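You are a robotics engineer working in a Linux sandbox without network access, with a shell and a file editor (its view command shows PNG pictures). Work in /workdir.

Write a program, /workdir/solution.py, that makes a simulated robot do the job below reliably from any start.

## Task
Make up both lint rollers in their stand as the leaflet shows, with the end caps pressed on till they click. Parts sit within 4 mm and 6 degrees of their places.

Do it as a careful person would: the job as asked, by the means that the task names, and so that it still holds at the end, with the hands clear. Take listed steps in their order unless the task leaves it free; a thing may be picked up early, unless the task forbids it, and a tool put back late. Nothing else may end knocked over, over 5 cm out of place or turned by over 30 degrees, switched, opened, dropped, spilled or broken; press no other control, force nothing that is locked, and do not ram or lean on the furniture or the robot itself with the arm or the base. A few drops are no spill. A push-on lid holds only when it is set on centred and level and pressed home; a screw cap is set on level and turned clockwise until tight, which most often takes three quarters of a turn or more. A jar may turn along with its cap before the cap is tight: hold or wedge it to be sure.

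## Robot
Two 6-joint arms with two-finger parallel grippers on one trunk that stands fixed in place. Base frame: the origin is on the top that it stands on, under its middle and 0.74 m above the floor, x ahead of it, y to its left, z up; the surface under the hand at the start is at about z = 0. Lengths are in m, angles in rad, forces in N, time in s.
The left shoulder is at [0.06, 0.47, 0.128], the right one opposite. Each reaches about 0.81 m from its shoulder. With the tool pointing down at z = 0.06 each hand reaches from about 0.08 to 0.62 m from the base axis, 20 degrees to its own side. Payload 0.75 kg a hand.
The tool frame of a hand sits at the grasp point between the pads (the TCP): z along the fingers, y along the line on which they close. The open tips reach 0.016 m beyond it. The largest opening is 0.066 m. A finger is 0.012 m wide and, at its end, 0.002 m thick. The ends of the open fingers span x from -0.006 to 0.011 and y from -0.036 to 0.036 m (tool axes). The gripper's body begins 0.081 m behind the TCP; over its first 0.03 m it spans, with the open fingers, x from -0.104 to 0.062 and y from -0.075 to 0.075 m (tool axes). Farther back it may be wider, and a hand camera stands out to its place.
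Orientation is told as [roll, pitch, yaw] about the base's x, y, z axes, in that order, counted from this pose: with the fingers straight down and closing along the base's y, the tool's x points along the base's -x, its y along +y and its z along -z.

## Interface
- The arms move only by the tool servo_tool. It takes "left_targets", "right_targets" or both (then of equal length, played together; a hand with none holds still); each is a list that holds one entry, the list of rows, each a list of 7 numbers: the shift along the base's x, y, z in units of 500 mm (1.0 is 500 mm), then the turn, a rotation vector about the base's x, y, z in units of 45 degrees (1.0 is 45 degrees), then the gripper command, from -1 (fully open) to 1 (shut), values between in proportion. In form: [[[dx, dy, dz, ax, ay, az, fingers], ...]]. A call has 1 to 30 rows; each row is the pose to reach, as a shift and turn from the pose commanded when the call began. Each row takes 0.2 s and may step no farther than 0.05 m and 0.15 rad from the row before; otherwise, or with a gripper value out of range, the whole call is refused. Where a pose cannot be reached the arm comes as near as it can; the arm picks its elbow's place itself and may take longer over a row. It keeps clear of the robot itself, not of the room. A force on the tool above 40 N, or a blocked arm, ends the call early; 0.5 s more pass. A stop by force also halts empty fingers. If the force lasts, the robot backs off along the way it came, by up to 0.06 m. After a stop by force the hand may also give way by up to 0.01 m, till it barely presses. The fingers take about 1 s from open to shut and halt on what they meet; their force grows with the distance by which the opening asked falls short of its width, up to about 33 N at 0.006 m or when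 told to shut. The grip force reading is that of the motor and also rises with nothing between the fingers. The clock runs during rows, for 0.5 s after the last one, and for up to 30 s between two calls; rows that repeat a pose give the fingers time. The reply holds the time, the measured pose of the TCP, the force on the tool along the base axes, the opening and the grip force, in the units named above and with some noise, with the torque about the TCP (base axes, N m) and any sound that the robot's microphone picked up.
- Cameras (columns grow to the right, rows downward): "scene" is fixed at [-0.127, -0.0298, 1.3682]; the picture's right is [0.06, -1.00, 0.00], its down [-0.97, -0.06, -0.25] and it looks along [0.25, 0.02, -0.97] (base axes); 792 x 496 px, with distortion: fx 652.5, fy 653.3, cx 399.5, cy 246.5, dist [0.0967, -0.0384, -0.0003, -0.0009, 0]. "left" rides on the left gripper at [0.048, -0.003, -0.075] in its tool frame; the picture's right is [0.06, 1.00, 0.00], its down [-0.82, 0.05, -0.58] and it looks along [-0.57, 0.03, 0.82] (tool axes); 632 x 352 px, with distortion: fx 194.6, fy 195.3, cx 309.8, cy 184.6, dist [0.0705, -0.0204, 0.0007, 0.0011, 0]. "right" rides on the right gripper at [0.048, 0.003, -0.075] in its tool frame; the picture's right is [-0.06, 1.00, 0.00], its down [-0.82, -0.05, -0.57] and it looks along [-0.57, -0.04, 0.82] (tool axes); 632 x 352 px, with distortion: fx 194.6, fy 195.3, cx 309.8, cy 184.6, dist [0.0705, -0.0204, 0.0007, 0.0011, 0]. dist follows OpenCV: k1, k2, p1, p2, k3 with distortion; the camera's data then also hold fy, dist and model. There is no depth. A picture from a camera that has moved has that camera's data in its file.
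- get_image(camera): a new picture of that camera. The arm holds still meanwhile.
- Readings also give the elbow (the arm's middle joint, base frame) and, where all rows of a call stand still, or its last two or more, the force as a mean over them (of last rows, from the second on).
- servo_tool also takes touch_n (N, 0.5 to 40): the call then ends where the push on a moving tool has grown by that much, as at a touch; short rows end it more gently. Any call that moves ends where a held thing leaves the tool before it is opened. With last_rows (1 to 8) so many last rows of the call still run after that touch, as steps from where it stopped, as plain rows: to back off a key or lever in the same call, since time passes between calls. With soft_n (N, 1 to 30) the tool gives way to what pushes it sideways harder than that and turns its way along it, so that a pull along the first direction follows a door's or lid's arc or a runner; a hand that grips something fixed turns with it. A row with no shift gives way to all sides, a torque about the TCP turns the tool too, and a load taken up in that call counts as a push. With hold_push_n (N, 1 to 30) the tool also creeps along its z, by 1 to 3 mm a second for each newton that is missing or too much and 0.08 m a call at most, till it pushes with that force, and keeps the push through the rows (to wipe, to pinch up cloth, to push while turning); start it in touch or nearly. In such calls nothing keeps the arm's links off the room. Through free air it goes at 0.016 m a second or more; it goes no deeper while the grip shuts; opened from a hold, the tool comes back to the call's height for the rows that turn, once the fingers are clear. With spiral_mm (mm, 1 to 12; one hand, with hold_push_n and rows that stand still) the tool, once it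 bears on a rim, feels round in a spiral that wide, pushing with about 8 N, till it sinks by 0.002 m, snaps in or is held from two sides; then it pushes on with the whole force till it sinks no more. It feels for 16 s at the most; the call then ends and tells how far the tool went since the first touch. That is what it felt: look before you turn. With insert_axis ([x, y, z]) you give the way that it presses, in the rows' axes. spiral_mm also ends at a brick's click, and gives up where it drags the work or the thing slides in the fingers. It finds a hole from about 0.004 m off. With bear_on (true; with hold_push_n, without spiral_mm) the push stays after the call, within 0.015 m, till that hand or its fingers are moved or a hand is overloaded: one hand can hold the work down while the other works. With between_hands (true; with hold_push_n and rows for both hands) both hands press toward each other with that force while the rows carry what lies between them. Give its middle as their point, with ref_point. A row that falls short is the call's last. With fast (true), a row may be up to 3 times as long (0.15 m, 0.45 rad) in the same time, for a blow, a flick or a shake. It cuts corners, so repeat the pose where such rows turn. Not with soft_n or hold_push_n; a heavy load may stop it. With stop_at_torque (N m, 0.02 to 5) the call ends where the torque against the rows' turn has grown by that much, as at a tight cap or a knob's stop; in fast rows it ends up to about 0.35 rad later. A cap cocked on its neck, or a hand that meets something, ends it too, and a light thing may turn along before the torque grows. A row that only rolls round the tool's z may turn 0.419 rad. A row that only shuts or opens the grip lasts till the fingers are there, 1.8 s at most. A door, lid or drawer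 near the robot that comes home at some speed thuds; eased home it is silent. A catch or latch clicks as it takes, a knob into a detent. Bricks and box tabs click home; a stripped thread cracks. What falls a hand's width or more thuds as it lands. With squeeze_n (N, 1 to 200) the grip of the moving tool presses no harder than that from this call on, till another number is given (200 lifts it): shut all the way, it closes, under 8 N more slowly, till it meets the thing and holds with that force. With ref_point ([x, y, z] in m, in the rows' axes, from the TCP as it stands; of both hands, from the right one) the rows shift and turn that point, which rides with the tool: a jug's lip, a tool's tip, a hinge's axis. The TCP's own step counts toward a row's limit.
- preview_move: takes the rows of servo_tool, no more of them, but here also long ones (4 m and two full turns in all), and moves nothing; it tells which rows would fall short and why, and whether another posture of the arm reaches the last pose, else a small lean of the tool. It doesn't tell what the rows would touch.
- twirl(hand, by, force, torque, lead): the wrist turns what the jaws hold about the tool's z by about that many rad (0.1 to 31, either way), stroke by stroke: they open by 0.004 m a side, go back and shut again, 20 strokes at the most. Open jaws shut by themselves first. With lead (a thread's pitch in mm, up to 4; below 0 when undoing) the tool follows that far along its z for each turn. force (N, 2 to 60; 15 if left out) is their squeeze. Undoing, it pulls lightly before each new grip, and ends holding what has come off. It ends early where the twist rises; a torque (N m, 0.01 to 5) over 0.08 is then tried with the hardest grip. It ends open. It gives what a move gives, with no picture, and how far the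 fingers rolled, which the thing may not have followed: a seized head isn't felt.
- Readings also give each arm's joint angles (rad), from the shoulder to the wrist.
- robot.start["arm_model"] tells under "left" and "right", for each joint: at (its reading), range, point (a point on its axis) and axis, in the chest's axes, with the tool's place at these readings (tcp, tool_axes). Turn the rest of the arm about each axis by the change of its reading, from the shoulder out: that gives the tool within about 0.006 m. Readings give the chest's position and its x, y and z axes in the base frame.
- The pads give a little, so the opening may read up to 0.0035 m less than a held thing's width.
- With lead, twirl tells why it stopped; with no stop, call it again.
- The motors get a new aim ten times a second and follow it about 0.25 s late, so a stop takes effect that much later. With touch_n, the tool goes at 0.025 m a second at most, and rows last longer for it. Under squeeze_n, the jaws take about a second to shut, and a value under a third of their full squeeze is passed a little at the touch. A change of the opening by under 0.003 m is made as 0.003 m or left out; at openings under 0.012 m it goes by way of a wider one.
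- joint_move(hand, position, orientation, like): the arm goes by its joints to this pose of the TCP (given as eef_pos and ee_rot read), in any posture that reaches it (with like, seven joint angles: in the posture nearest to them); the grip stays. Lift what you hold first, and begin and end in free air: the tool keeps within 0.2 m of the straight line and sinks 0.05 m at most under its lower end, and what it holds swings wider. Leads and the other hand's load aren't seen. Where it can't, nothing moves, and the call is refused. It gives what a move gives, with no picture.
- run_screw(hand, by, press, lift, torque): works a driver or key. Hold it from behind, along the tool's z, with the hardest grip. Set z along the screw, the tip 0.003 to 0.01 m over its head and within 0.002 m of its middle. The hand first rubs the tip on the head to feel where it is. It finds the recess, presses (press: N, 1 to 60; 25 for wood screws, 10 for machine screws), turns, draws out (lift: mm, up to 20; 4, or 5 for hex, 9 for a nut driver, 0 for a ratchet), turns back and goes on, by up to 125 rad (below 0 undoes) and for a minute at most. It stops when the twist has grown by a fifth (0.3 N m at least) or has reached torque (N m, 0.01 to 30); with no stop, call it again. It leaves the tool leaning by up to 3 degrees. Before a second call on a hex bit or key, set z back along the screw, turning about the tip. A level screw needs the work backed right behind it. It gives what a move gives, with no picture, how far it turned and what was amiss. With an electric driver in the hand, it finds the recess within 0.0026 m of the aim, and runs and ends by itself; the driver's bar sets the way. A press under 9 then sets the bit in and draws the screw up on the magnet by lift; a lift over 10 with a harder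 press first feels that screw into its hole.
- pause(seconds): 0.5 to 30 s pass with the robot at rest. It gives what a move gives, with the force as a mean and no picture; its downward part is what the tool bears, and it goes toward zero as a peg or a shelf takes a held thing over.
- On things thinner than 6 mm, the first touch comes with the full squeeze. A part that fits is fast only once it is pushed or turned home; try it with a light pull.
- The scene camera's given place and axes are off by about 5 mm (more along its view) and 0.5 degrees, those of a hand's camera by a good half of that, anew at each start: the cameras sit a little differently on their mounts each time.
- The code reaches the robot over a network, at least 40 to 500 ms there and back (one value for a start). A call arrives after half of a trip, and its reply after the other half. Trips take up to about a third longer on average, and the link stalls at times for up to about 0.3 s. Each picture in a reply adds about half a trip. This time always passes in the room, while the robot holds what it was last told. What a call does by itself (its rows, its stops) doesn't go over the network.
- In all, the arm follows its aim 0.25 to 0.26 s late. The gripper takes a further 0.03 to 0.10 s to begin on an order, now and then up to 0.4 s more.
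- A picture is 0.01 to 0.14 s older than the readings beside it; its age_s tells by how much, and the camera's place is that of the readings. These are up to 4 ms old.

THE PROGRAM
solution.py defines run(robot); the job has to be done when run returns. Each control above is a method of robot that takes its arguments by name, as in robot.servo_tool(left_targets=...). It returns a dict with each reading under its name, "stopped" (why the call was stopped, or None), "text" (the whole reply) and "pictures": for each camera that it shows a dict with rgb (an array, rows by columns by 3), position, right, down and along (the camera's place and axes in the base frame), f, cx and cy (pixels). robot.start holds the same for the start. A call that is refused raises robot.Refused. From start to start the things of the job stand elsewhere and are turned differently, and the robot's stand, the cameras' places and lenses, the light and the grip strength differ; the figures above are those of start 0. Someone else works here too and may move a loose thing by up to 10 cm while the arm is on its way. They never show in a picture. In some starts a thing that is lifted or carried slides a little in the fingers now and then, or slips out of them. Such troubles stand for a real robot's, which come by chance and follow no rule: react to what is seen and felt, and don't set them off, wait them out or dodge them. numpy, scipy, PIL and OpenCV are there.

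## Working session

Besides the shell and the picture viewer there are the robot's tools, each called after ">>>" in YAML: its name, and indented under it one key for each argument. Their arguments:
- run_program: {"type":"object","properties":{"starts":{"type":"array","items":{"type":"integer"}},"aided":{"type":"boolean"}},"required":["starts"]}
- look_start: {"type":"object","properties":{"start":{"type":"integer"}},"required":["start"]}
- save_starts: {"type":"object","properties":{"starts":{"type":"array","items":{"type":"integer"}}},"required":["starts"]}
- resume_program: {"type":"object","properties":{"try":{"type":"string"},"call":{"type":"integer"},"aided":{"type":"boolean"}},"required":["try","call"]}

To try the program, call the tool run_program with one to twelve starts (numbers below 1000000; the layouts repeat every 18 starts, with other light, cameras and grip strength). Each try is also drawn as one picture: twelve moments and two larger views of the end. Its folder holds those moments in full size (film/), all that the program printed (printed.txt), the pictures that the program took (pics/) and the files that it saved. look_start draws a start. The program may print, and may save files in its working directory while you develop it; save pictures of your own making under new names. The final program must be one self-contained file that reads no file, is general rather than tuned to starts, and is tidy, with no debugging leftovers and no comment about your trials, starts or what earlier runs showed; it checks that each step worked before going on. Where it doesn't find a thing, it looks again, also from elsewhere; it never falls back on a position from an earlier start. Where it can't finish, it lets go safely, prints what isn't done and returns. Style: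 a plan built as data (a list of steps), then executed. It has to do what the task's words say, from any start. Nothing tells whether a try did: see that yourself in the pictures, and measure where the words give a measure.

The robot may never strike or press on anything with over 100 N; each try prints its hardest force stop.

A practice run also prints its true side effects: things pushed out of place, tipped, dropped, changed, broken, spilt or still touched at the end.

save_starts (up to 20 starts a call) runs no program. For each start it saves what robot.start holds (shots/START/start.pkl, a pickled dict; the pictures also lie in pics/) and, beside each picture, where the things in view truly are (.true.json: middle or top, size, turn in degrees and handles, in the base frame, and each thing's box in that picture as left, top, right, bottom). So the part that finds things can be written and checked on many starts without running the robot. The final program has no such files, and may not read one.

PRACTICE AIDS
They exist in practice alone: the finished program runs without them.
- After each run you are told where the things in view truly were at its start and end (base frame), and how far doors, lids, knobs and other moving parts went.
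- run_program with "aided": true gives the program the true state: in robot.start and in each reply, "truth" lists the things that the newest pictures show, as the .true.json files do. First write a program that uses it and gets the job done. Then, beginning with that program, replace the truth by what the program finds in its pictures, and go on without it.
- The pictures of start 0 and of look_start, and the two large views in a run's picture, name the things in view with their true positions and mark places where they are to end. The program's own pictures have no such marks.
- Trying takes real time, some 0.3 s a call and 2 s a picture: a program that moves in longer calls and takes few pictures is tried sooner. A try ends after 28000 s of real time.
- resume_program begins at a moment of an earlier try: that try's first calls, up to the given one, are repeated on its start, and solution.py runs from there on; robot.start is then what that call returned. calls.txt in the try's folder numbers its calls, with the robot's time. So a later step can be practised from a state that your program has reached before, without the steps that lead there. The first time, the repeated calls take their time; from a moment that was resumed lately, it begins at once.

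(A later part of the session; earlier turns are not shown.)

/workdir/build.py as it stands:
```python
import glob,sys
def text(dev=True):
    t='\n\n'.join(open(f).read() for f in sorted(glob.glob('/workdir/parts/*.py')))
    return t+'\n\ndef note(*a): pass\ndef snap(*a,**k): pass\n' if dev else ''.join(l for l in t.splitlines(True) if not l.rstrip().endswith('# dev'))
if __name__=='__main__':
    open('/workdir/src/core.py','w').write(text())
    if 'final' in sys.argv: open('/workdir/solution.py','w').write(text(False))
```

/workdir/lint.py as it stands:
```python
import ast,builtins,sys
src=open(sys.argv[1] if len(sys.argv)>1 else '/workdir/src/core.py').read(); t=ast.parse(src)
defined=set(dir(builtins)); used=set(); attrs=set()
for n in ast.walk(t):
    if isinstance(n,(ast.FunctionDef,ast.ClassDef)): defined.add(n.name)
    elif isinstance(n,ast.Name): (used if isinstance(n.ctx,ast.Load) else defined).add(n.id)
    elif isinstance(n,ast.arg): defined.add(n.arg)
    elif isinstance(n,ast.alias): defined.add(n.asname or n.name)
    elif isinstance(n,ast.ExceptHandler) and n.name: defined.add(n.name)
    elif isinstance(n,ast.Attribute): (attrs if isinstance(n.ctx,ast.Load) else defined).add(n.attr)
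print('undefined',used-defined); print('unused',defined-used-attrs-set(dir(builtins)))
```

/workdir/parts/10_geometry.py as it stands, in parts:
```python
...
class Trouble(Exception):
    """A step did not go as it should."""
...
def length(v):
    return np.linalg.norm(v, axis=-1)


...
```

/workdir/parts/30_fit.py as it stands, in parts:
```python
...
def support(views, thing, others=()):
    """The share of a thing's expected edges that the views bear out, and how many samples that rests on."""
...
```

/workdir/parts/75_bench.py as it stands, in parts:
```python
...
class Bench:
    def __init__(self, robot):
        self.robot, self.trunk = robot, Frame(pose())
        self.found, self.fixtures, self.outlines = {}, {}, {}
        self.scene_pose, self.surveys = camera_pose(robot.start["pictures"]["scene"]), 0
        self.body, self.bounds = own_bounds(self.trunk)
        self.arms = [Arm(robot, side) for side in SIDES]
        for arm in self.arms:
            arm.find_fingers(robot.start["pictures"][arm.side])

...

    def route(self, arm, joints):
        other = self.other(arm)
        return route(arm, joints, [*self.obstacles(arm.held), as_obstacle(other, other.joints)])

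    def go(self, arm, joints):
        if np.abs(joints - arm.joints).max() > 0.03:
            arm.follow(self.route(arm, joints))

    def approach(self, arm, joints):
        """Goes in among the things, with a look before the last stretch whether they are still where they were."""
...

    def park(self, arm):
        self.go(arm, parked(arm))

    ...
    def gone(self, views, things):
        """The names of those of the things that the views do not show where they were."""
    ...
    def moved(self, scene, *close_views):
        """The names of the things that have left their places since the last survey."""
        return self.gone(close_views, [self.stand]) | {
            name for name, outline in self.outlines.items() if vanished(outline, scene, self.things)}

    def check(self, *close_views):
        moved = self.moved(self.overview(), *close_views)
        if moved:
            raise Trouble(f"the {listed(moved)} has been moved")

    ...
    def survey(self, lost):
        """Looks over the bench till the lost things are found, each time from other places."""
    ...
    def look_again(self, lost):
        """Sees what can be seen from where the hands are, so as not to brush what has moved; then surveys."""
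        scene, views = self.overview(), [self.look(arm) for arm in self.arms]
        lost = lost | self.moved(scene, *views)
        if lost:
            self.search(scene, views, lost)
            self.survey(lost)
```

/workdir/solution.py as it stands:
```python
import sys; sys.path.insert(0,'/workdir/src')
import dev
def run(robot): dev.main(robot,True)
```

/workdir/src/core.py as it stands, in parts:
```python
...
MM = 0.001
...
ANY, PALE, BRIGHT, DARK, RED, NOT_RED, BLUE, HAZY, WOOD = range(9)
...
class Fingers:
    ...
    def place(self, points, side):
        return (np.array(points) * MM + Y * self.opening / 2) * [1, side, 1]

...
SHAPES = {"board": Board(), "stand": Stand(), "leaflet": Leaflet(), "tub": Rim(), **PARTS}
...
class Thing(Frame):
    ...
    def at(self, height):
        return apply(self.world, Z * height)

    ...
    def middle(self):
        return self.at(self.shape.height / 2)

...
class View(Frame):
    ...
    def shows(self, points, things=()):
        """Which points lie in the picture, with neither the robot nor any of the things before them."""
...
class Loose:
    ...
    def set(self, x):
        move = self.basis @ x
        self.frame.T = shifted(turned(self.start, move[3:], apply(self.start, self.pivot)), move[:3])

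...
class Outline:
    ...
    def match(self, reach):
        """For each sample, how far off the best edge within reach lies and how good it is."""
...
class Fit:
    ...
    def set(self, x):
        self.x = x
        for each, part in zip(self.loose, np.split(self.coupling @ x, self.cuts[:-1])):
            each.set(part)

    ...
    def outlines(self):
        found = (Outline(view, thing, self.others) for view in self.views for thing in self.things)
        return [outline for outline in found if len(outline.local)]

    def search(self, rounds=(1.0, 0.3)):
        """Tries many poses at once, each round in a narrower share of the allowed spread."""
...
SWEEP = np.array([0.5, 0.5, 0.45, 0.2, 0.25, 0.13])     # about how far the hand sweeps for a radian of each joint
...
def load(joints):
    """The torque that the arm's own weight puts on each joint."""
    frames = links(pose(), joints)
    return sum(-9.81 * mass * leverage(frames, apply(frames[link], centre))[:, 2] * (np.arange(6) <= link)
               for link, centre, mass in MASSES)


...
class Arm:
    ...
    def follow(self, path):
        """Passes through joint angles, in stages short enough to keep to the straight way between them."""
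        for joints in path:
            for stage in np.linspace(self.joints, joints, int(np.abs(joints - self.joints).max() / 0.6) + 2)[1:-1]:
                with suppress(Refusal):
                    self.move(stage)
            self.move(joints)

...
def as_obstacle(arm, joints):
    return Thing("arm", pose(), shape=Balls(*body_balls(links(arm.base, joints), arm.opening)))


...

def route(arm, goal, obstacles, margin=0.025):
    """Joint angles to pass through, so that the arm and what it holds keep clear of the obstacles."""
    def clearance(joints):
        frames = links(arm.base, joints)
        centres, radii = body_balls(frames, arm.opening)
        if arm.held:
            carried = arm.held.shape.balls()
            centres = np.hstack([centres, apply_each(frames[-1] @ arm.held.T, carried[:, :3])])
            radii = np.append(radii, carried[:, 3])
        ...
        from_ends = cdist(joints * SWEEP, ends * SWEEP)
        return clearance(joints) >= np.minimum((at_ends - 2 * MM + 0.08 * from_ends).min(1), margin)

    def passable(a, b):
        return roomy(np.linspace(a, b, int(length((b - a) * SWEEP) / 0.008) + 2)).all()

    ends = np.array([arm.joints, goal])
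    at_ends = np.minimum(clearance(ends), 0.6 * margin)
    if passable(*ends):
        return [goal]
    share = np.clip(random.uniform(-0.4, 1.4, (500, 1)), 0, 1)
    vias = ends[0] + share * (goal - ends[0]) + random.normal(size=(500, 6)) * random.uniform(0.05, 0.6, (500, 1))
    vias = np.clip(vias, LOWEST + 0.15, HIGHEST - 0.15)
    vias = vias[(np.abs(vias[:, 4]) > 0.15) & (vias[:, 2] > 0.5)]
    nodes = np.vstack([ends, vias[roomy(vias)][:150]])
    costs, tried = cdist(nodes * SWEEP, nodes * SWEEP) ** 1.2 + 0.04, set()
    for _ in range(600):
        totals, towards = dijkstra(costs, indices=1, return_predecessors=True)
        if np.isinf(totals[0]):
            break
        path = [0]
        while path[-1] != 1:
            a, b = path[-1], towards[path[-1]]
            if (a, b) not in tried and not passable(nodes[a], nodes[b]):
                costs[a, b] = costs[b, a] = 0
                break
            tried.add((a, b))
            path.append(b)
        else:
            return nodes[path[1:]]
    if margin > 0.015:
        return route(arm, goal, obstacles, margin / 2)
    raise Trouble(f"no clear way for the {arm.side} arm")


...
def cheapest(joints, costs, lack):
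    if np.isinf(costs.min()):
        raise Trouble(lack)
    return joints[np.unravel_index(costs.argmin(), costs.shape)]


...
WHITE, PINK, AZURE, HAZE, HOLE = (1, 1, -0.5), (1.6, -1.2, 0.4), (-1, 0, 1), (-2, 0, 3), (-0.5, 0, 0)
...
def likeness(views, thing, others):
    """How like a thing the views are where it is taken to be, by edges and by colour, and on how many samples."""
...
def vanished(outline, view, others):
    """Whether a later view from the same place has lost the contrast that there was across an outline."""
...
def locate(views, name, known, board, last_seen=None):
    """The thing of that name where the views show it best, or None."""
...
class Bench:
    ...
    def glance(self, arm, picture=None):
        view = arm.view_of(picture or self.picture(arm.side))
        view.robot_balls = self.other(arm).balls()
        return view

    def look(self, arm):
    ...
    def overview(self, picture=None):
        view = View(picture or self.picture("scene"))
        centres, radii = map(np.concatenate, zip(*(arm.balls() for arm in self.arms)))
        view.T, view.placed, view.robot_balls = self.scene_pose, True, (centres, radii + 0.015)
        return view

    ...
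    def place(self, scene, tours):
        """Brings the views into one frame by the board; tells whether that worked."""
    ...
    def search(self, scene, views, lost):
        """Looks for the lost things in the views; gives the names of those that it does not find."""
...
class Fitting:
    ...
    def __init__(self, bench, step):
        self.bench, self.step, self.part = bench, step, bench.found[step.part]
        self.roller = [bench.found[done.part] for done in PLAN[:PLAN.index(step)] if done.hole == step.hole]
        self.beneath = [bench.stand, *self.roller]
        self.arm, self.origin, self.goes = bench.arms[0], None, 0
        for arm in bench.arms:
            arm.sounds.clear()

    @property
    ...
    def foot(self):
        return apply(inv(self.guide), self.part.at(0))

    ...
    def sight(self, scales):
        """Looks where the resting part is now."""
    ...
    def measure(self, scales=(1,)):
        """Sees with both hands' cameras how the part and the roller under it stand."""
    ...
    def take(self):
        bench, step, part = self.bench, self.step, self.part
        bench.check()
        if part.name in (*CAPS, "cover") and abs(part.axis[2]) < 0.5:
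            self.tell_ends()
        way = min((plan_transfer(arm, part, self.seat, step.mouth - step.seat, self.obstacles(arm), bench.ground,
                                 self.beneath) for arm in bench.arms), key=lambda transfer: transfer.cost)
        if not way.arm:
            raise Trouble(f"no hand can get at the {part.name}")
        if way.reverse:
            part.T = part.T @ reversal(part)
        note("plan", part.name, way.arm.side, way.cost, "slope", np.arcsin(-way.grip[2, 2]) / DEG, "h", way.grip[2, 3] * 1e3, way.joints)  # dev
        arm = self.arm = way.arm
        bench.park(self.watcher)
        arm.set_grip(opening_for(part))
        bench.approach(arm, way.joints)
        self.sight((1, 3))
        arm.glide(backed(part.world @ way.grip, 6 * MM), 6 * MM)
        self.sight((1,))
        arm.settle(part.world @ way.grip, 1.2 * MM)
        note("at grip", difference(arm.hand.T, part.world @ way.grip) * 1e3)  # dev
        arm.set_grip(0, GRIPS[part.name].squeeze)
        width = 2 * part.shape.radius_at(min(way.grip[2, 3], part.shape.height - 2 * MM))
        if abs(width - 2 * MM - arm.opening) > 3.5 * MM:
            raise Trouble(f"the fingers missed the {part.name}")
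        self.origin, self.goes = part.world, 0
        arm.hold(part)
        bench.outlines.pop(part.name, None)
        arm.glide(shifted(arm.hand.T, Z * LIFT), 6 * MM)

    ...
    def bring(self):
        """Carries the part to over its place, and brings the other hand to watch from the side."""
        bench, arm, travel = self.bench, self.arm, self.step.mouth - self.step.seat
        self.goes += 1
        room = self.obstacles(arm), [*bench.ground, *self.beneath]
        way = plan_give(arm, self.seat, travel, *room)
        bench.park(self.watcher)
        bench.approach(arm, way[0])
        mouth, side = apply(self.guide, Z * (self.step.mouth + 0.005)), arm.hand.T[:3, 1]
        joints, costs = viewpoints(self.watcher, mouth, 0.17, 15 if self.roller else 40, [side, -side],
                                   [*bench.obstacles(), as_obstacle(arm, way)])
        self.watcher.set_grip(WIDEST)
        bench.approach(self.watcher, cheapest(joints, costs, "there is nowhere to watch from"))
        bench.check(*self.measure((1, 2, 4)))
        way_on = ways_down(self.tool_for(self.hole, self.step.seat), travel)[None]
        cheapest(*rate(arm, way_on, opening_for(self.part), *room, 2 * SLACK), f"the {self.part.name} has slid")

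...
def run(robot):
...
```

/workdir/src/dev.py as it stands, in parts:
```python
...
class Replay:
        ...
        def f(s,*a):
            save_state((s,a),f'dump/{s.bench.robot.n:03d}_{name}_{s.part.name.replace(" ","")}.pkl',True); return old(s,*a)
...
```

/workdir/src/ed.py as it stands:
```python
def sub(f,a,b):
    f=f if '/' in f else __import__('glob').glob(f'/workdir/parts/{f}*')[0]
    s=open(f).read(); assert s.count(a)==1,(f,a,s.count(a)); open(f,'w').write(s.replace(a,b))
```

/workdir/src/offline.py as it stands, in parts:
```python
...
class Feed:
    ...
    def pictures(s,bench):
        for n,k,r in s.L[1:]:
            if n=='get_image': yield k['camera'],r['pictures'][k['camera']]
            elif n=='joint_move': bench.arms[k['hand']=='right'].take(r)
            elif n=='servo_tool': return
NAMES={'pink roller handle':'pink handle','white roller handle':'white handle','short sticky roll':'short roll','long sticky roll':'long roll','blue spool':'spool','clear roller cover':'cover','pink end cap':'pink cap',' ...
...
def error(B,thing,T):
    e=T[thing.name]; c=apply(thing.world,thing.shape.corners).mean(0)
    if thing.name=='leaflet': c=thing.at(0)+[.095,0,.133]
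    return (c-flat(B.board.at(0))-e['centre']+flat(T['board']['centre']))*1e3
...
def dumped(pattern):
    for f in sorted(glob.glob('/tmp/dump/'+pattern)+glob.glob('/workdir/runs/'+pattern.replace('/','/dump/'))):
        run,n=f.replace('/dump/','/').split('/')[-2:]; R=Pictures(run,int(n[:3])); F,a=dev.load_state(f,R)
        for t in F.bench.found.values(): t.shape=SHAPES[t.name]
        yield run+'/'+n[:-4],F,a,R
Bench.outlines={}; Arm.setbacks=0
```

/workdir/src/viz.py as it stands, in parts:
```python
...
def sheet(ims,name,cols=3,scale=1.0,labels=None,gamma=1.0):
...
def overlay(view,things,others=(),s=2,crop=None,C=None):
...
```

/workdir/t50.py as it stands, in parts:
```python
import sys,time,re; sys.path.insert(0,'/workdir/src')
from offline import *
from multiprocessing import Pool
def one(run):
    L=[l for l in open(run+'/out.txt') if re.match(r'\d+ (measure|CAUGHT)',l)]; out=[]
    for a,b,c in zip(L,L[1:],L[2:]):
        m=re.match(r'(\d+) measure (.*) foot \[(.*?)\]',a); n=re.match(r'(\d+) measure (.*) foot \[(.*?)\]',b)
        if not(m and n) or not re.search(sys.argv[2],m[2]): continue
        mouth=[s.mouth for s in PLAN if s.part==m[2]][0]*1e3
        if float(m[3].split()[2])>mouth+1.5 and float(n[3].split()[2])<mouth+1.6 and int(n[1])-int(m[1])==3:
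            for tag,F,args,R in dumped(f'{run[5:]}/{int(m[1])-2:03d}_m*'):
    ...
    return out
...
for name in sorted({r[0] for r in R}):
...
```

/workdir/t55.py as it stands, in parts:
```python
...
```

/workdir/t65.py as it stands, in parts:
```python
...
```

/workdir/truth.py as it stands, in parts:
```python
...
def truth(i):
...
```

```bash
cd /workdir && export OMP_NUM_THREADS=1 OPENBLAS_NUM_THREADS=1 && python3 t55.py cover > /tmp/c0.txt; python3 - <<'E'
import sys; sys.path.insert(0,'src')
from ed import sub
sub('30','blue - red, blue - red, either, green','blue - red, blue - red, 0.02 + blue - red, green')
E
python3 build.py; python3 t65.py '0[12][089]' cover;  python3 t55.py cover > /tmp/c1.txt; paste <(sort /tmp/c0.txt | cut -c1-62) <(sort /tmp/c1.txt | cut -c1-62)
```

```text
71 
there 0.34(130/447) 0.37(115/388) 0.38(127/388) 0.38(120/387) 0.39(127/386) 0.39(120/385) median 0.56 
there, off start 0.00(102/371) 0.00(103/583) 0.00(103/636) 0.00(103/688) 0.00(103/788) 0.34(130/447) median 0.54 
away 0.72(105/386) 0.64(123/446) 0.53(114/423) 0.53(119/393) 0.49(115/388) 0.48(113/353) median 0.34 
scatter 5.29(103/788) 4.65(103/583) 4.62(103/636) 4.29(103/740) 4.02(103/688) 3.60(122/442) median 0.27 
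shift 7.49(103/788) 7.48(103/636) 7.38(103/583) 6.98(103/740) 6.82(103/528) 5.56(121/418) median 1.38
19 0.49(2) 0.49(2) 0.32(358) 0.32(358) 0.31(385) like 0.48 338	19 0.52(2) 0.52(2) 0.30(357) 0.29(358) 0.28(384) like 0.51 340
20 0.70(2) 0.70(2) 0.43(51) 0.42(51) 0.41(54) like 0.62 371 [ 	20 0.76(2) 0.75(2) 0.47(55) 0.41(53) 0.40(49) like 0.68 371 [ 
21 0.74(2) 0.74(2) 0.38(52) 0.38(52) 0.38(52) like 0.64 524 [ 	21 0.81(1) 0.81(2) 0.38(52) 0.38(52) 0.38(52) like 0.71 524 [ 
22 0.56(4) 0.56(4) 0.56(3) 0.56(4) 0.30(407) like 0.52 307 [  	22 0.60(4) 0.60(4) 0.60(4) 0.60(3) 0.28(409) like 0.57 307 [  
23 0.59(2) 0.59(3) 0.32(67) 0.32(67) 0.28(357) like 0.54 278 [	23 0.64(3) 0.64(2) 0.30(69) 0.30(69) 0.30(69) like 0.59 277 [ 
24 0.73(1) 0.73(1) 0.42(42) 0.41(42) 0.39(42) like 0.63 353 [ 	24 0.78(1) 0.78(1) 0.43(42) 0.42(42) 0.40(58) like 0.70 353 [ 
25 0.72(1) 0.72(1) 0.33(40) 0.33(40) 0.32(40) like 0.63 558 [ 	25 0.79(1) 0.79(1) 0.33(40) 0.33(40) 0.33(40) like 0.70 558 [ 
26 0.72(1) 0.72(1) 0.37(42) 0.36(42) 0.36(40) like 0.62 455 [ 	26 0.79(1) 0.79(1) 0.38(40) 0.38(40) 0.35(40) like 0.69 455 [ 
27 0.60(3) 0.60(2) 0.39(333) 0.38(435) 0.38(332) like 0.55 418	27 0.64(2) 0.64(2) 0.39(56) 0.38(56) 0.37(56) like 0.60 417 [ 
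28 0.65(1) 0.65(1) 0.39(41) 0.38(41) 0.38(41) like 0.63 363 [1	28 0.68(1) 0.67(1) 0.37(41) 0.37(41) 0.36(41) like 0.67 363 [1
29 0.61(1) 0.61(1) 0.31(118) 0.30(118) 0.29(180) like 0.55 391	29 0.66(1) 0.66(1) 0.29(325) 0.29(325) 0.29(176) like 0.61 391
30 0.48(2) 0.48(2) 0.27(615) 0.27(616) 0.27(72) like 0.49 322 	30 0.51(2) 0.50(2) 0.25(69) 0.25(71) 0.23(62) like 0.52 322 [ 
31 0.63(1) 0.63(1) 0.35(58) 0.34(58) 0.34(57) like 0.55 281 [1	31 0.66(1) 0.66(1) 0.34(59) 0.34(58) 0.32(41) like 0.58 281 [1
32 0.65(1) 0.65(1) 0.38(44) 0.35(43) 0.35(43) like 0.58 290 [ 	32 0.69(1) 0.68(1) 0.35(43) 0.33(43) 0.33(42) like 0.62 290 [ 
33 0.56(2) 0.56(2) 0.28(334) 0.28(334) 0.27(459) like 0.51 390	33 0.61(2) 0.60(2) 0.31(332) 0.28(331) 0.23(466) like 0.56 391
34 0.67(3) 0.67(3) 0.39(47) 0.39(49) 0.39(47) like 0.57 515 [ 	34 0.70(3) 0.70(3) 0.47(55) 0.38(48) 0.38(47) like 0.60 515 [ 
35 0.56(3) 0.44(14) 0.27(324) 0.27(324) 0.24(135) like 0.55 35	35 0.62(3) 0.61(3) 0.22(138) 0.22(138) 0.21(266) like 0.61 358
40 0.57(4) 0.56(4) 0.56(4) 0.56(4) 0.31(380) like 0.51 292 [  	40 0.60(4) 0.60(4) 0.60(4) 0.60(4) 0.28(380) like 0.56 292 [  
```

```bash
cd /workdir && export OMP_NUM_THREADS=1 OPENBLAS_NUM_THREADS=1 && cat > t66.py <<'E'
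# first survey of logged runs -> /tmp/first_*.pkl with the things found live
import sys,time,re,os; sys.path.insert(0,'/workdir/src')
from offline import *
from multiprocessing import Pool
def one(run):
    out=f'/tmp/first_{run[-3:]}.pkl'
    if os.path.exists(out): return
    F=Feed(run[5:],45); B=Bench(F); V={'left':[],'right':[]}
    for cam,p in F.pictures(B):
        if cam=='scene': s=B.overview(p); break
        V[cam].append(B.glance(B.arms[cam=='right'],p))
    B.place(s,list(V.values())); views=V['left']+V['right']
    M={}; core.note=lambda *a: M.__setitem__(a[1],a[-1][0]) if a[0]=='found' else 0
    lost=B.search(s,views,set(SHAPES)-{'board'}); B.robot=None
    for a in B.arms: a.robot=None
    print(run,lost,list(M.values()),flush=True)
    pickle.dump((B,[s,*views],{NAMES[n]:e for n,e in F.truth.items() if n in NAMES}),open(out,'wb'))
Pool(2).map(one,sorted(sum([glob.glob('runs/'+a) for a in sys.argv[1:]],[])),1)
E
time python3 t66.py 020_start130 018_start112 020_start127 020_start123; grep -h "found cover" runs/0[12][089]*/out.txt | awk '{print $1, $(NF-4)}' | tr -d '[,' | tr '\n' ';'
cat > t67.py <<'E'
import sys,time,re,os; sys.path.insert(0,'/workdir/src')
from offline import *; import viz
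B,V,T=pickle.load(open(f'/tmp/first_{sys.argv[1]}.pkl','rb')); name=sys.argv[2]; B.found.pop(name,None)
locate(V,name,B.things,B.board); R=sorted(locate.results,key=lambda r:-r[0]); print(' '.join('%.2f(%.0f)'%(s,length(error(B,t,T))) for s,t in R))
t=min(R,key=lambda r:length(error(B,r[1],T)))[1]
print([np.round(likeness([v],t,B.things),2).tolist() for v in V])
viz.sheet([viz.overlay(v,[t],B.things,s=2,crop=(t.middle,70)) for v in V if v.shows(t.middle[None])[0]],'a',5)
E
python3 t67.py 130 cover
```

```text
runs/018_start112 set() [0.86, 0.8, 0.67, 0.78, 0.82, 0.77, 0.9, 0.84, 0.85, 0.73, 0.65]
runs/020_start123 set() [0.86, 0.83, 0.56, 0.72, 0.79, 0.72, 0.93, 0.72, 0.79, 0.8, 0.6]
runs/020_start127 set() [0.83, 0.84, 0.58, 0.78, 0.81, 0.68, 0.92, 0.76, 0.81, 0.81, 0.57]
runs/020_start130 {'cover'} [0.85, 0.76, 0.67, 0.75, 0.74, 0.73, 0.83, 0.75, 0.78, 0.7]
37 0.63;37 0.6;37 0.55;37 0.63;522 0.68;577 0.68;631 0.66;643 0.55;684 0.67;736 0.68;747 0.59;784 0.;795 0.59;837 0.65;36 0.69;37 0.61;36 0.61;37 0.67;226 0.63;669 0.51;37 0.56;233 0.54;531 0.49;545 0.44;585 0.5;39 0.63;37 0.58;37 0.68;37 0.74;37 0.66;39 0.73;36 0.71;37 0.65;37 0.69;371 0.59;412 0.66;425 0.59;467 0.67;480 0.59;523 0.64;535 0.58;576 0.67;589 0.58;632 0.68;645 0.58;686 0.66;699 0.6;740 0.66;37 0.65;37 0.61;37 0.51;37 0.66;36 0.62;38 0.56;37 0.61;37 0.57;37 0.72;37 0.53;436 0.58;37 0.66;76 0.53;488 0.59;0.39(19) 0.39(11) 0.38(14) 0.38(13) 0.29(333) 0.25(377) 0.25(376) 0.22(352) 0.19(413) 0.18(429) 0.16(354) 0.00(332) 0.00(386) 0.00(392)
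[[0.45, 23.0], [0.0, 0.0], [0.35, 79.0], [0.0, 0.0], [0.0, 0.0], [0.0, 0.0], [0.0, 0.0], [0.0, 0.0], [0.41, 97.0], [0.01, 23.0], [0.16, 44.0], [0.36, 7.0], [0.0, 0.0]]
real	3m24.121s
user	6m11.033s
sys	0m7.801s
```

View /workdir/pics/a.png

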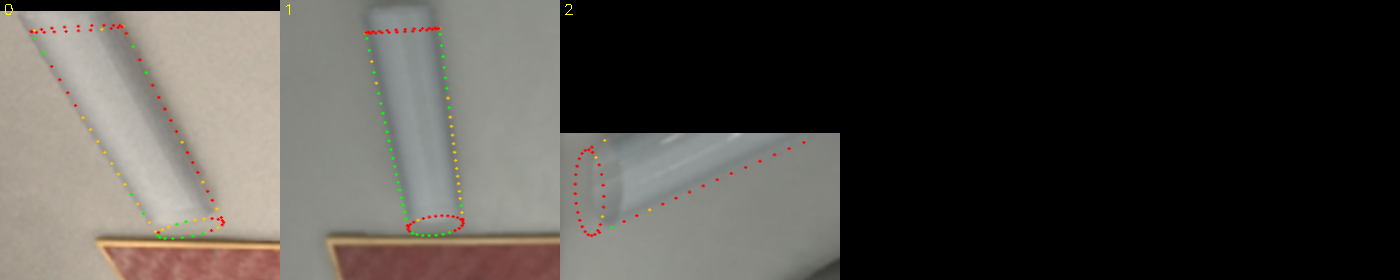

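```bash
cd /workdir && export OMP_NUM_THREADS=1 OPENBLAS_NUM_THREADS=1 && cp parts/30_fit.py /tmp/30.bak && python3 - <<'E'
import sys; sys.path.insert(0,'src')
from ed import sub
sub('30','''        steep = length(colour[:, 5:-3] - colour[:, 3:-5]) / np.sqrt(3)
''','''        steep = length(colour[:, 5:-3] - colour[:, 3:-5]) / np.sqrt(3)
        haze = ndimage.gaussian_filter1d(np.log((colour[..., 0] + 12) / (colour[..., 2] + 12)), 2.5, order=1)
        steep += (self.cue == HAZY)[:, None] * (np.clip(haze, 0, 0.02) * 4 * (colour.mean(-1) + 12))[:, 4:-4]
''')
E
python3 build.py; python3 t67.py 130 cover; python3 t65.py '0[12][089]' cover;  python3 t55.py cover > /tmp/c1.txt; sort /tmp/c1.txt | cut -c1-32 | paste - - -
```

```text
0.60(0) 0.60(0) 0.60(1) 0.60(1) 0.34(335) 0.27(372) 0.27(373) 0.24(351) 0.20(407) 0.19(433) 0.18(354) 0.00(333) 0.00(382) 0.00(390)
[[0.66, 25.0], [0.0, 0.0], [0.44, 55.0], [0.0, 0.0], [0.0, 0.0], [0.0, 0.0], [0.0, 0.0], [0.0, 0.0], [0.7, 97.0], [0.0, 0.0], [0.44, 40.0], [0.79, 10.0], [0.0, 0.0]]
71 
there 0.41(120/387) 0.42(127/388) 0.42(115/388) 0.44(127/386) 0.47(127/443) 0.48(101/374) median 0.63 
there, off start 0.00(102/371) 0.00(108/370) 0.00(118/422) 0.00(127/443) 0.40(120/387) 0.41(127/388) median 0.62 
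away 0.80(105/386) 0.72(123/446) 0.59(103/636) 0.58(103/475) 0.57(103/583) 0.56(103/528) median 0.37 
scatter 4.04(122/442) 3.88(103/528) 3.05(100/545) 2.92(125/381) 2.91(108/373) 2.81(110/386) median 0.17 
shift 8.03(103/528) 6.38(127/386) 4.95(108/370) 4.52(128/394) 4.24(103/475) 3.97(100/545) median 1.59
19 0.56(3) 0.56(3) 0.31(358) 0.3	20 0.80(3) 0.79(2) 0.51(58) 0.50	21 0.86(1) 0.86(1) 0.48(58) 0.46
22 0.74(4) 0.74(3) 0.74(4) 0.74(	23 0.71(3) 0.71(3) 0.34(67) 0.33	24 0.81(1) 0.81(1) 0.45(42) 0.45
25 0.86(1) 0.85(1) 0.36(40) 0.36	26 0.84(1) 0.84(1) 0.41(40) 0.41	27 0.72(2) 0.71(2) 0.42(56) 0.42
28 0.72(1) 0.72(1) 0.41(44) 0.40	29 0.73(2) 0.73(1) 0.31(325) 0.3	30 0.59(3) 0.58(2) 0.28(46) 0.28
31 0.68(1) 0.68(1) 0.37(62) 0.35	32 0.73(1) 0.73(1) 0.36(43) 0.35	33 0.66(2) 0.66(2) 0.29(333) 0.2
34 0.76(3) 0.76(3) 0.50(55) 0.50	35 0.68(3) 0.68(3) 0.24(139) 0.2	40 0.70(4) 0.69(4) 0.69(4) 0.69(
```

```bash
cd /workdir && export OMP_NUM_THREADS=1 OPENBLAS_NUM_THREADS=1 && python3 t50.py '0[12][089]' cover; cat > t68.py <<'E'
import sys,time,re; sys.path.insert(0,'/workdir/src')
from offline import *; import viz
ims=[]
for c in sys.argv[1:]:
    st,n=c.split('/')
    for tag,F,a,R in dumped(f'0*_start{st}/{n}_sight*'):
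        B=F.bench; p=F.part; was=p.middle; v=B.look(F.arm); B.look=lambda arm:v
        ims.append(viz.overlay(v,[p],B.things,s=2)[::-1,::-1][:704,430:834])
        with suppress(Trouble): F.sight(*a)
        print(tag,v.placed,(p.middle-was)*1e3,likeness([v],p,B.things))
        ims.append(viz.overlay(v,[p],B.things,s=2)[::-1,::-1][:704,430:834])
viz.sheet(ims,'a',4,gamma=.7,scale=.9)
E
python3 t68.py 127/386 108/370 128/394 120/387
```

```text
020_start127/386_sight_cover True [ 1.6 -2.6 -1.4] (0.45631279026104415, 204)
019_start108/370_sight_cover True [ 2.9 -3.8 -1.3] (0.5792154756315555, 176)
020_start128/394_sight_cover True [ 0.4 -2.  -0.8] (0.682097519443807, 197)
020_start120/387_sight_cover False [ 0.5 -1.7 -0. ] (0.4089985093815463, 230)multiprocessing.pool.RemoteTraceback: 
"""
Traceback (most recent call last):
  File "/workdir/t50.py", line 12, in one
    F.measure(*args); out.append((m[2],'CAUGHT' in c,length(F.foot[:2])*1e3,tag[9:16]))
    ~~~~~~~~~^^^^^^^
  File "/workdir/src/core.py", line 1744, in measure
    raise Trouble(f"the {part.name} does not show where it should")
core.Trouble: the cover does not show where it should
"""

The above exception was the direct cause of the following exception:

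Traceback (most recent call last):
  File "/workdir/t50.py", line 14, in <module>
    R=sum(Pool(2).map(one,sorted(glob.glob('runs/'+sys.argv[1]+'*')),1),[])
          ~~~~~~~~~~~^^^^^^^^^^^^^^^^^^^^^^^^^^^^^^^^^^^^^^^^^^^^^^^^^^
core.Trouble: the cover does not show where it should
```

View /workdir/pics/a.png

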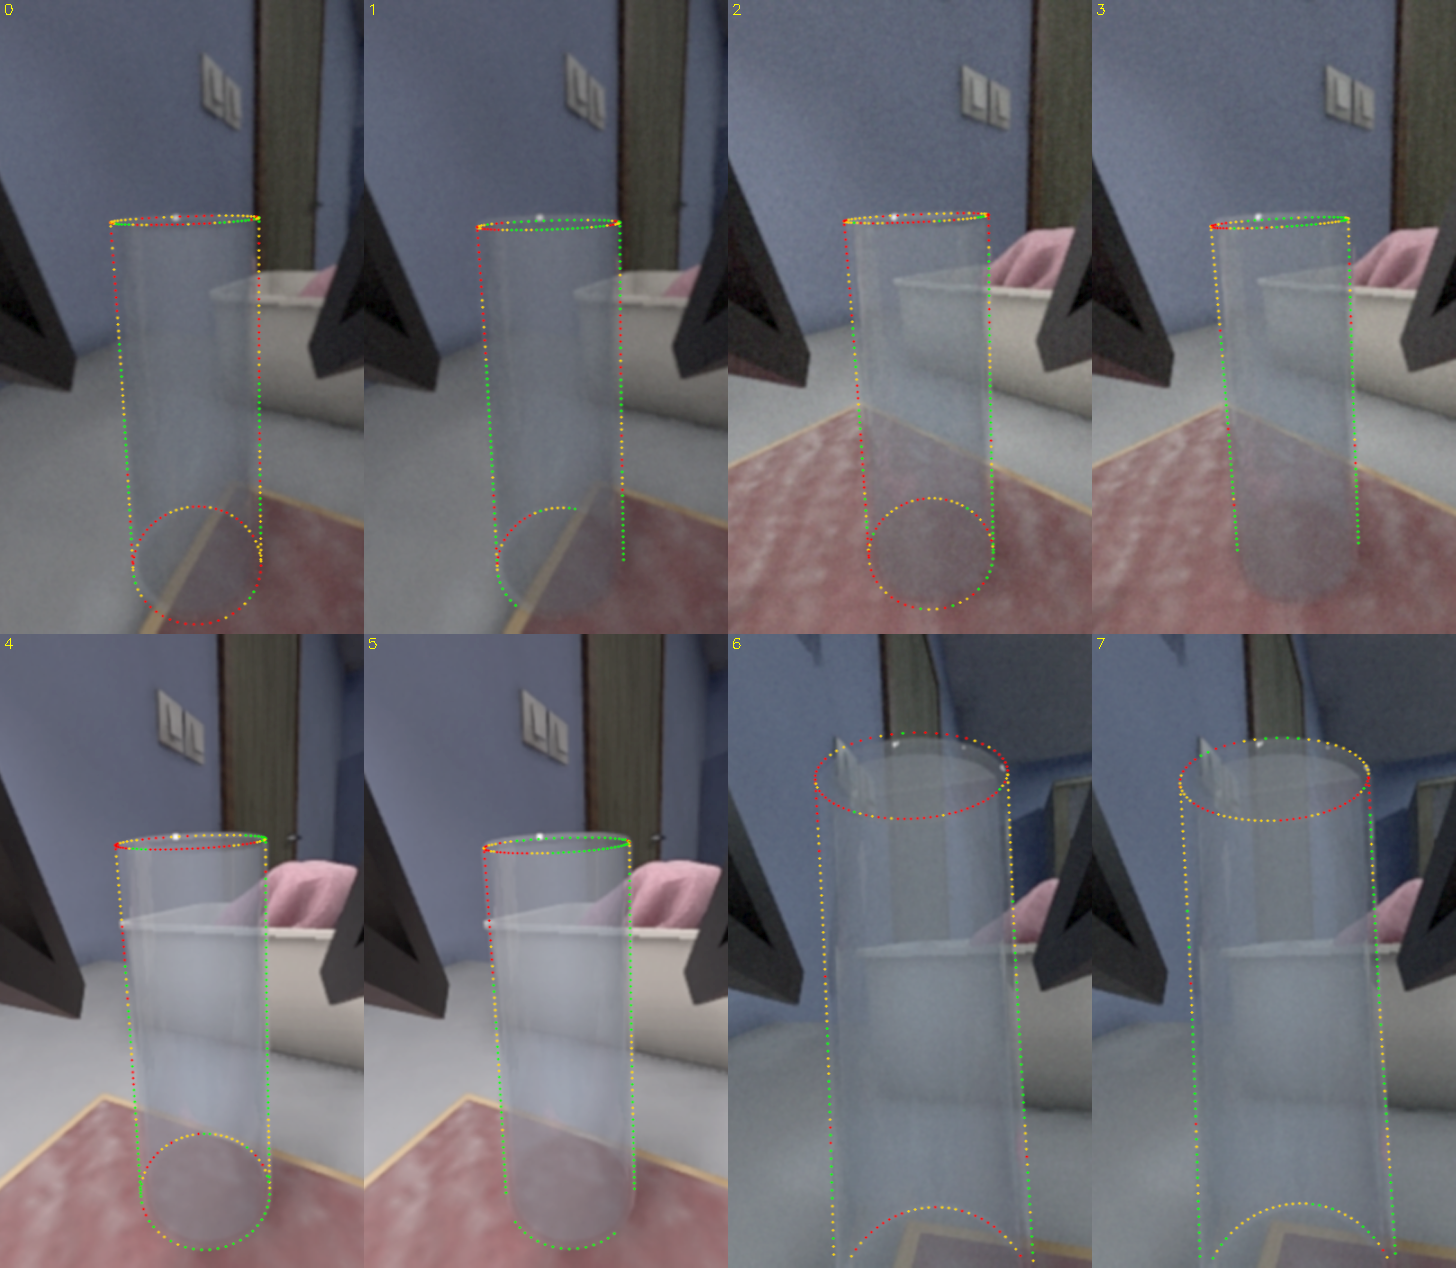

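```bash
cd /workdir && export OMP_NUM_THREADS=1 OPENBLAS_NUM_THREADS=1 && cat > t69.py <<'E'
import sys,time,re; sys.path.insert(0,'/workdir/src')
from offline import *
from multiprocessing import Pool
def one(run):
    out=[]
    for tag,F,a,R in dumped(f'{run[5:]}/*measure_{sys.argv[2]}*'):
        B=F.bench; p=F.part; V=[]; core.snap=lambda t,v,*a:V.extend(v)
        with suppress(Trouble): F.measure(*a)
        out.append((tag[9:16],support(V,p,B.things)[0],likeness(V,p,B.things)[0],length(F.foot[:2])*1e3*(F.foot[2]<F.step.mouth-.004),length(F.foot-Z*F.step.seat)*1e3*(F.arm.held is None)))
    return out
R=sum(Pool(2).map(one,sorted(glob.glob('runs/'+sys.argv[1]+'*')),1),[])
f=lambda k,s:' '.join('%.2f(%s)'%(r[k],r[0]) for r in sorted(R,key=lambda r:s*r[k])[:7])+' median %.2f'%np.median([r[k] for r in R if r[k]])
print(len(R),'\nsupport',f(1,1),'\nlike',f(2,1),'\noff when on',f(3,-1),'\nseat err',f(4,-1))
E
python3 t69.py '0[12][089]' cover; cp parts/30_fit.py /tmp/30.new; cp /tmp/30.bak parts/30_fit.py; sed -i 's/blue - red, 0.02 + blue - red/blue - red, either/' parts/30_fit.py; python3 build.py; echo OLD; python3 t69.py '0[12][089]' cover;  cp /tmp/30.new parts/30_fit.py; sed -i 's/blue - red, 0.02 + blue - red/blue - red, either/' parts/30_fit.py; python3 build.py; echo HAZE+EITHER; python3 t69.py '0[12][089]' cover
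```

```text
145 
support 0.27(115/405) 0.27(118/437) 0.28(118/454) 0.28(115/412) 0.30(122/455) 0.30(118/451) 0.30(115/399) median 0.42 
like 0.24(115/399) 0.24(115/412) 0.24(118/437) 0.25(115/405) 0.25(115/415) 0.29(124/421) 0.29(118/451) median 0.48 
off when on 10.85(118/454) 6.38(122/480) 2.64(105/409) 2.50(128/428) 2.36(101/413) 1.98(112/438) 1.95(115/415) median 0.95 
seat err 2.83(125/426) 2.69(102/420) 2.55(101/420) 2.22(112/438) 2.08(128/435) 1.96(116/826) 1.77(108/408) median 1.43
OLD
145 
support 0.34(115/405) 0.34(115/412) 0.35(115/399) 0.37(115/415) 0.38(115/421) 0.38(122/466) 0.38(122/480) median 0.48 
like 0.29(115/399) 0.29(115/405) 0.31(115/412) 0.32(115/415) 0.34(124/421) 0.35(115/421) 0.36(124/424) median 0.54 
off when on 2.88(101/413) 2.61(105/409) 2.50(128/428) 2.30(104/784) 2.01(115/415) 1.74(122/487) 1.73(127/477) median 1.00 
seat err 2.17(128/435) 1.75(127/487) 1.59(114/460) 1.44(115/425) 1.42(100/587) 1.35(124/434) 1.34(125/426) median 1.00
HAZE+EITHER
145 
support 0.34(115/405) 0.36(115/412) 0.37(115/399) 0.39(115/415) 0.39(118/437) 0.39(115/421) 0.40(122/466) median 0.50 
like 0.30(115/405) 0.31(115/399) 0.32(115/412) 0.34(115/415) 0.35(124/421) 0.37(118/437) 0.37(115/421) median 0.56 
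off when on 2.60(105/409) 2.50(128/428) 2.35(101/413) 2.33(104/784) 1.97(127/487) 1.95(115/415) 1.79(127/477) median 0.97 
seat err 2.65(101/420) 2.10(128/435) 1.99(127/487) 1.64(122/491) 1.55(114/460) 1.38(126/424) 1.37(124/434) median 1.08
```

```bash
cd /workdir && export OMP_NUM_THREADS=1 OPENBLAS_NUM_THREADS=1 && python3 - <<'E'
import sys; sys.path.insert(0,'src')
from ed import sub
sub('30','''        haze = ndimage.gaussian_filter1d(np.log((colour[..., 0] + 12) / (colour[..., 2] + 12)), 2.5, order=1)
        steep += (self.cue == HAZY)[:, None] * (np.clip(haze, 0, 0.02) * 4 * (colour.mean(-1) + 12))[:, 4:-4]
''','''        if HAZY in self.cue:    # clear plastic shows less by its edge than by where its bluish tint ends
            fading = ndimage.gaussian_filter1d(np.log((colour[..., 0] + 12) / (colour[..., 2] + 12)), 2.5, order=1)
            steep += (np.clip(fading, 0, 0.02) * 4 * (colour.mean(-1) + 12))[:, 4:-4]
''')
sub('70','share += 0.25 * np.tanh((inner - outer) @ HAZE / 0.1).mean()','share += 0.25 * np.mean(np.tanh((inner - outer) @ HAZE / 0.1) * (outer @ AZURE < 0.2))')
sub('80','if share < 0.38 or length','if share < 0.38 - 0.02 * self.arm.setbacks or length')
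E
python3 build.py; python3 t69.py '0[12][089]' cover; python3 t67.py 130 cover; python3 t65.py '0[12][089]' cover;  python3 t55.py cover > /tmp/c1.txt; sort /tmp/c1.txt | cut -c1-32 | paste - - -; python3 t50.py '0[12][089]' cover
```

```text
145 
support 0.35(115/405) 0.37(115/412) 0.38(115/399) 0.39(122/466) 0.40(115/415) 0.40(115/421) 0.40(118/437) median 0.50 
like 0.35(115/405) 0.36(115/399) 0.37(115/412) 0.38(115/415) 0.42(115/421) 0.43(118/437) 0.45(122/466) median 0.60 
off when on 2.62(105/409) 2.48(128/428) 2.39(101/413) 2.33(104/784) 1.92(115/415) 1.90(128/435) 1.76(127/477) median 0.92 
seat err 2.65(101/420) 1.94(128/435) 1.57(114/460) 1.55(122/491) 1.49(108/408) 1.43(124/434) 1.29(126/424) median 1.07
0.58(0) 0.58(0) 0.58(0) 0.58(0) 0.35(334) 0.32(376) 0.32(374) 0.25(352) 0.25(407) 0.24(430) 0.22(353) 0.00(337) 0.00(382) 0.00(393)
[[0.6, 25.0], [0.0, 0.0], [0.43, 56.0], [0.0, 0.0], [0.0, 0.0], [0.0, 0.0], [0.0, 0.0], [0.0, 0.0], [0.65, 97.0], [0.0, 0.0], [0.45, 40.0], [0.74, 10.0], [0.0, 0.0]]
71 
there 0.44(127/388) 0.48(130/447) 0.49(108/373) 0.49(127/445) 0.50(127/443) 0.51(127/386) median 0.62 
there, off start 0.00(103/636) 0.00(103/688) 0.00(103/788) 0.00(127/443) 0.43(127/388) 0.48(127/386) median 0.60 
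away 0.77(123/446) 0.77(105/386) 0.58(101/374) 0.54(115/388) 0.53(121/418) 0.52(119/393) median 0.38 
scatter 3.87(103/583) 3.02(103/528) 2.98(103/636) 2.95(110/383) 2.80(128/396) 2.59(108/373) median 0.28 
shift 4.37(127/443) 4.32(108/370) 4.31(103/788) 4.21(103/528) 4.08(103/583) 3.86(103/688) median 1.04
19 0.53(3) 0.53(3) 0.34(357) 0.3	20 0.74(2) 0.74(2) 0.45(51) 0.44	21 0.80(2) 0.80(2) 0.41(51) 0.41
22 0.71(3) 0.71(3) 0.71(4) 0.71(	23 0.66(2) 0.65(2) 0.35(67) 0.34	24 0.76(1) 0.76(2) 0.46(42) 0.44
25 0.78(1) 0.78(1) 0.36(40) 0.35	26 0.77(1) 0.77(1) 0.42(42) 0.40	27 0.67(2) 0.66(2) 0.42(333) 0.4
28 0.69(1) 0.69(1) 0.41(41) 0.41	29 0.67(1) 0.67(2) 0.34(118) 0.3	30 0.53(1) 0.53(1) 0.31(73) 0.31
31 0.64(1) 0.64(1) 0.37(60) 0.37	32 0.70(1) 0.70(1) 0.39(43) 0.38	33 0.62(2) 0.62(2) 0.31(332) 0.3
34 0.72(3) 0.72(3) 0.44(52) 0.43	35 0.64(3) 0.63(3) 0.30(321) 0.3	40 0.66(4) 0.66(4) 0.66(4) 0.66(
cover ok 26 mean 0.65 0.2 0.2 0.2 0.2 0.3 0.3 0.4 0.4 0.5 0.6 0.6 0.6 0.6 0.7 0.7 0.8 0.8 0.8 0.8 0.8 0.9 0.9 0.9 0.9 1.1 1.5(112/425)
cover CAUGHT 0 mean 0.00 
```

```bash
cd /workdir && python3 - <<'E'
import sys; sys.path.insert(0,'src')
from ed import sub
sub('60','def route(arm, goal, obstacles, margin=0.025):','def route(arm, goal, obstacles, detour, margin=0.025):')
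sub('60','    if passable(*ends):\n','    if not detour and passable(*ends):\n')
sub('60','''** 1.2 + 0.04, set()
''','''** 1.2 + 0.04, set()
    costs[0, 1] = costs[1, 0] = 0
''')
sub('60','return route(arm, goal, obstacles, margin / 2)','return route(arm, goal, obstacles, detour, margin / 2)')
s=open('parts/75_bench.py').read()
a=s.index('    def route(self, arm, joints):'); b=s.index('    def park(self, arm):')
s=s[:a]+'''    def go(self, arm, joints, wary=False):
        """Brings an arm to joint angles, by a detour where it refuses the straight way. If wary, it looks before the
        last stretch whether things are still where they were."""
        if np.abs(joints - arm.joints).max() < 0.03:
            return
        other = self.other(arm)
        obstacles = [*self.obstacles(arm.held), as_obstacle(other, other.joints)]
        for detour in (False, True, True, True):
            path = [arm.joints, *route(arm, joints, obstacles, detour)]
            with suppress(Refusal):
                arm.follow(path[1:-1])
                if wary:
                    stretch = length((path[-2] - joints) * SWEEP)
                    arm.follow([joints + (path[-2] - joints) * 0.08 / stretch] if stretch > 0.11 else [])
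                    self.check()
                return arm.follow([joints])
        raise Trouble(f"the {arm.side} arm refuses every way")

'''+s[b:]
open('parts/75_bench.py','w').write(s)
sub('80','bench.approach(arm, way.joints)','bench.go(arm, way.joints, wary=True)')
sub('80','bench.approach(arm, way[0])','bench.go(arm, way[0], wary=True)')
sub('80','bench.approach(self.watcher, cheapest(joints, costs, "there is nowhere to watch from"))','bench.go(self.watcher, cheapest(joints, costs, "there is nowhere to watch from"), wary=True)')
sub('75','''        self.found, self.fixtures, self.outlines = {}, {}, {}
''','''        self.found, self.fixtures, self.outlines, self.false_alarms = {}, {}, {}, set()
''')
sub('75','''        return self.gone(close_views, [self.stand]) | {
            name for name, outline in self.outlines.items() if vanished(outline, scene, self.things)}
''','''        missing = {name for name, outline in self.outlines.items() if vanished(outline, scene, self.things)}
        return missing - self.false_alarms | self.gone(close_views, [self.stand])
''')
sub('75','''        lost = lost | self.moved(scene, *views)
        if lost:
            self.search(scene, views, lost)
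            self.survey(lost)
''','''        were = {name: self.found[name].at(0) for name in self.moved(scene, *views)}
        lost = lost.union(were)
        if lost:
            self.search(scene, views, lost)
            self.survey(lost)
        self.false_alarms |= {name for name, was in were.items() if length(self.found[name].at(0) - was) < 6 * MM}
''')
sub('80','''        for arm in bench.arms:
            arm.sounds.clear()
''','''        bench.false_alarms.clear()
        for arm in bench.arms:
            arm.sounds.clear()
''')
sub('/workdir/src/offline.py','Bench.outlines={};','Bench.outlines={}; Bench.false_alarms=set();')
E
python3 build.py && python3 lint.py; awk 'length>120 && !/# dev$/ {print FILENAME": "FNR": "$0}' parts/*.py
```

```text
undefined set()
unused {'coarse', 'run', 'hue'}
parts/30_fit.py: 103:         cv2.circle(spot, self.project(point).astype(int).tolist(), int(radius * self.focal[0] / length(point - self.eye)), 1, -1)
parts/30_fit.py: 235:             step = self.anneal(np.float32(slopes[chosen] @ ways / STEP), np.vstack(likeness)[chosen], self.x @ ways, share)
parts/50_arm.py: 116:             self.error[MOUNT], self.doubt[MOUNT, MOUNT] = loose.basis @ fit.x, loose.basis @ fit.covariance @ loose.basis
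parts/70_search.py: 70:         layer = (np.tanh(seen[..., :3] @ np.float32(rest.tint) / 0.35) * seen[..., 3]).sum(0) / (seen[..., 3].sum(0) + 1)
parts/70_search.py: 111:     kept, full = (np.clip((before * each).sum(1) / (length(before) ** 2 + 0.15 ** 2), -1, 1) for each in (after, before))
parts/75_bench.py: 36:         return [Thing("rest", shifted(heading, flat(thing.at(z))), shape=rest) for z in (0.016, thing.shape.height - 0.022)]
```

```bash
cd /workdir && cat > slides.py <<'E'
import sys,glob,re,numpy as np
np.set_printoptions(precision=1,suppress=True)
N=0
for r in sorted(glob.glob(f'/workdir/runs/{sys.argv[1]}*')):
    k=0
    for l in open(r+'/out.txt'):
        if re.match(r'\d+ plan',l): k=0
        m=re.match(r'(\d+) measure (.*) foot \[(.*?)\].*change \[(.*?)\]',l)
        if m:
            c=np.array(m[4].split(),float); k+=1; N+=k==1
            if np.linalg.norm(c[:3])>6 or np.linalg.norm(c[3:])>100: print(r[-3:],m[1],m[2],k,m[3],c)
print(N)
E
python3 slides.py '0[12][089]' | grep -v "^10[34]" | head -40; grep -h "heard" runs/0[12][089]*/out.txt | grep -o "heard[^']*" | sed 's/[0-9.]* s//' | sort | uniq -c
```

```text
100 502 white cap 1    0.5    0.3  251.2 [   0.6    0.4   -4.5   37.9 -409.1   10.8]
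101 157 pink cap 1  -0.1   5.7 176.1 [  1.    0.7  -1.7 -66.4  83.6  54.4]
101 203 white handle 1   3.    6.3  58.4 [ -4.2   4.3  -2.1 -11.7  45.3  52. ]
106 484 long roll 1    1.2    2.4  230.5 [ -1.2   0.8   0.5  -2.5 103.7   7.1]
124 119 short roll 1  -1.3   1.8 156.  [ 3.4  0.2  5.2 -0.1 -1.2  0.1]
233
     58 heard:nap
```

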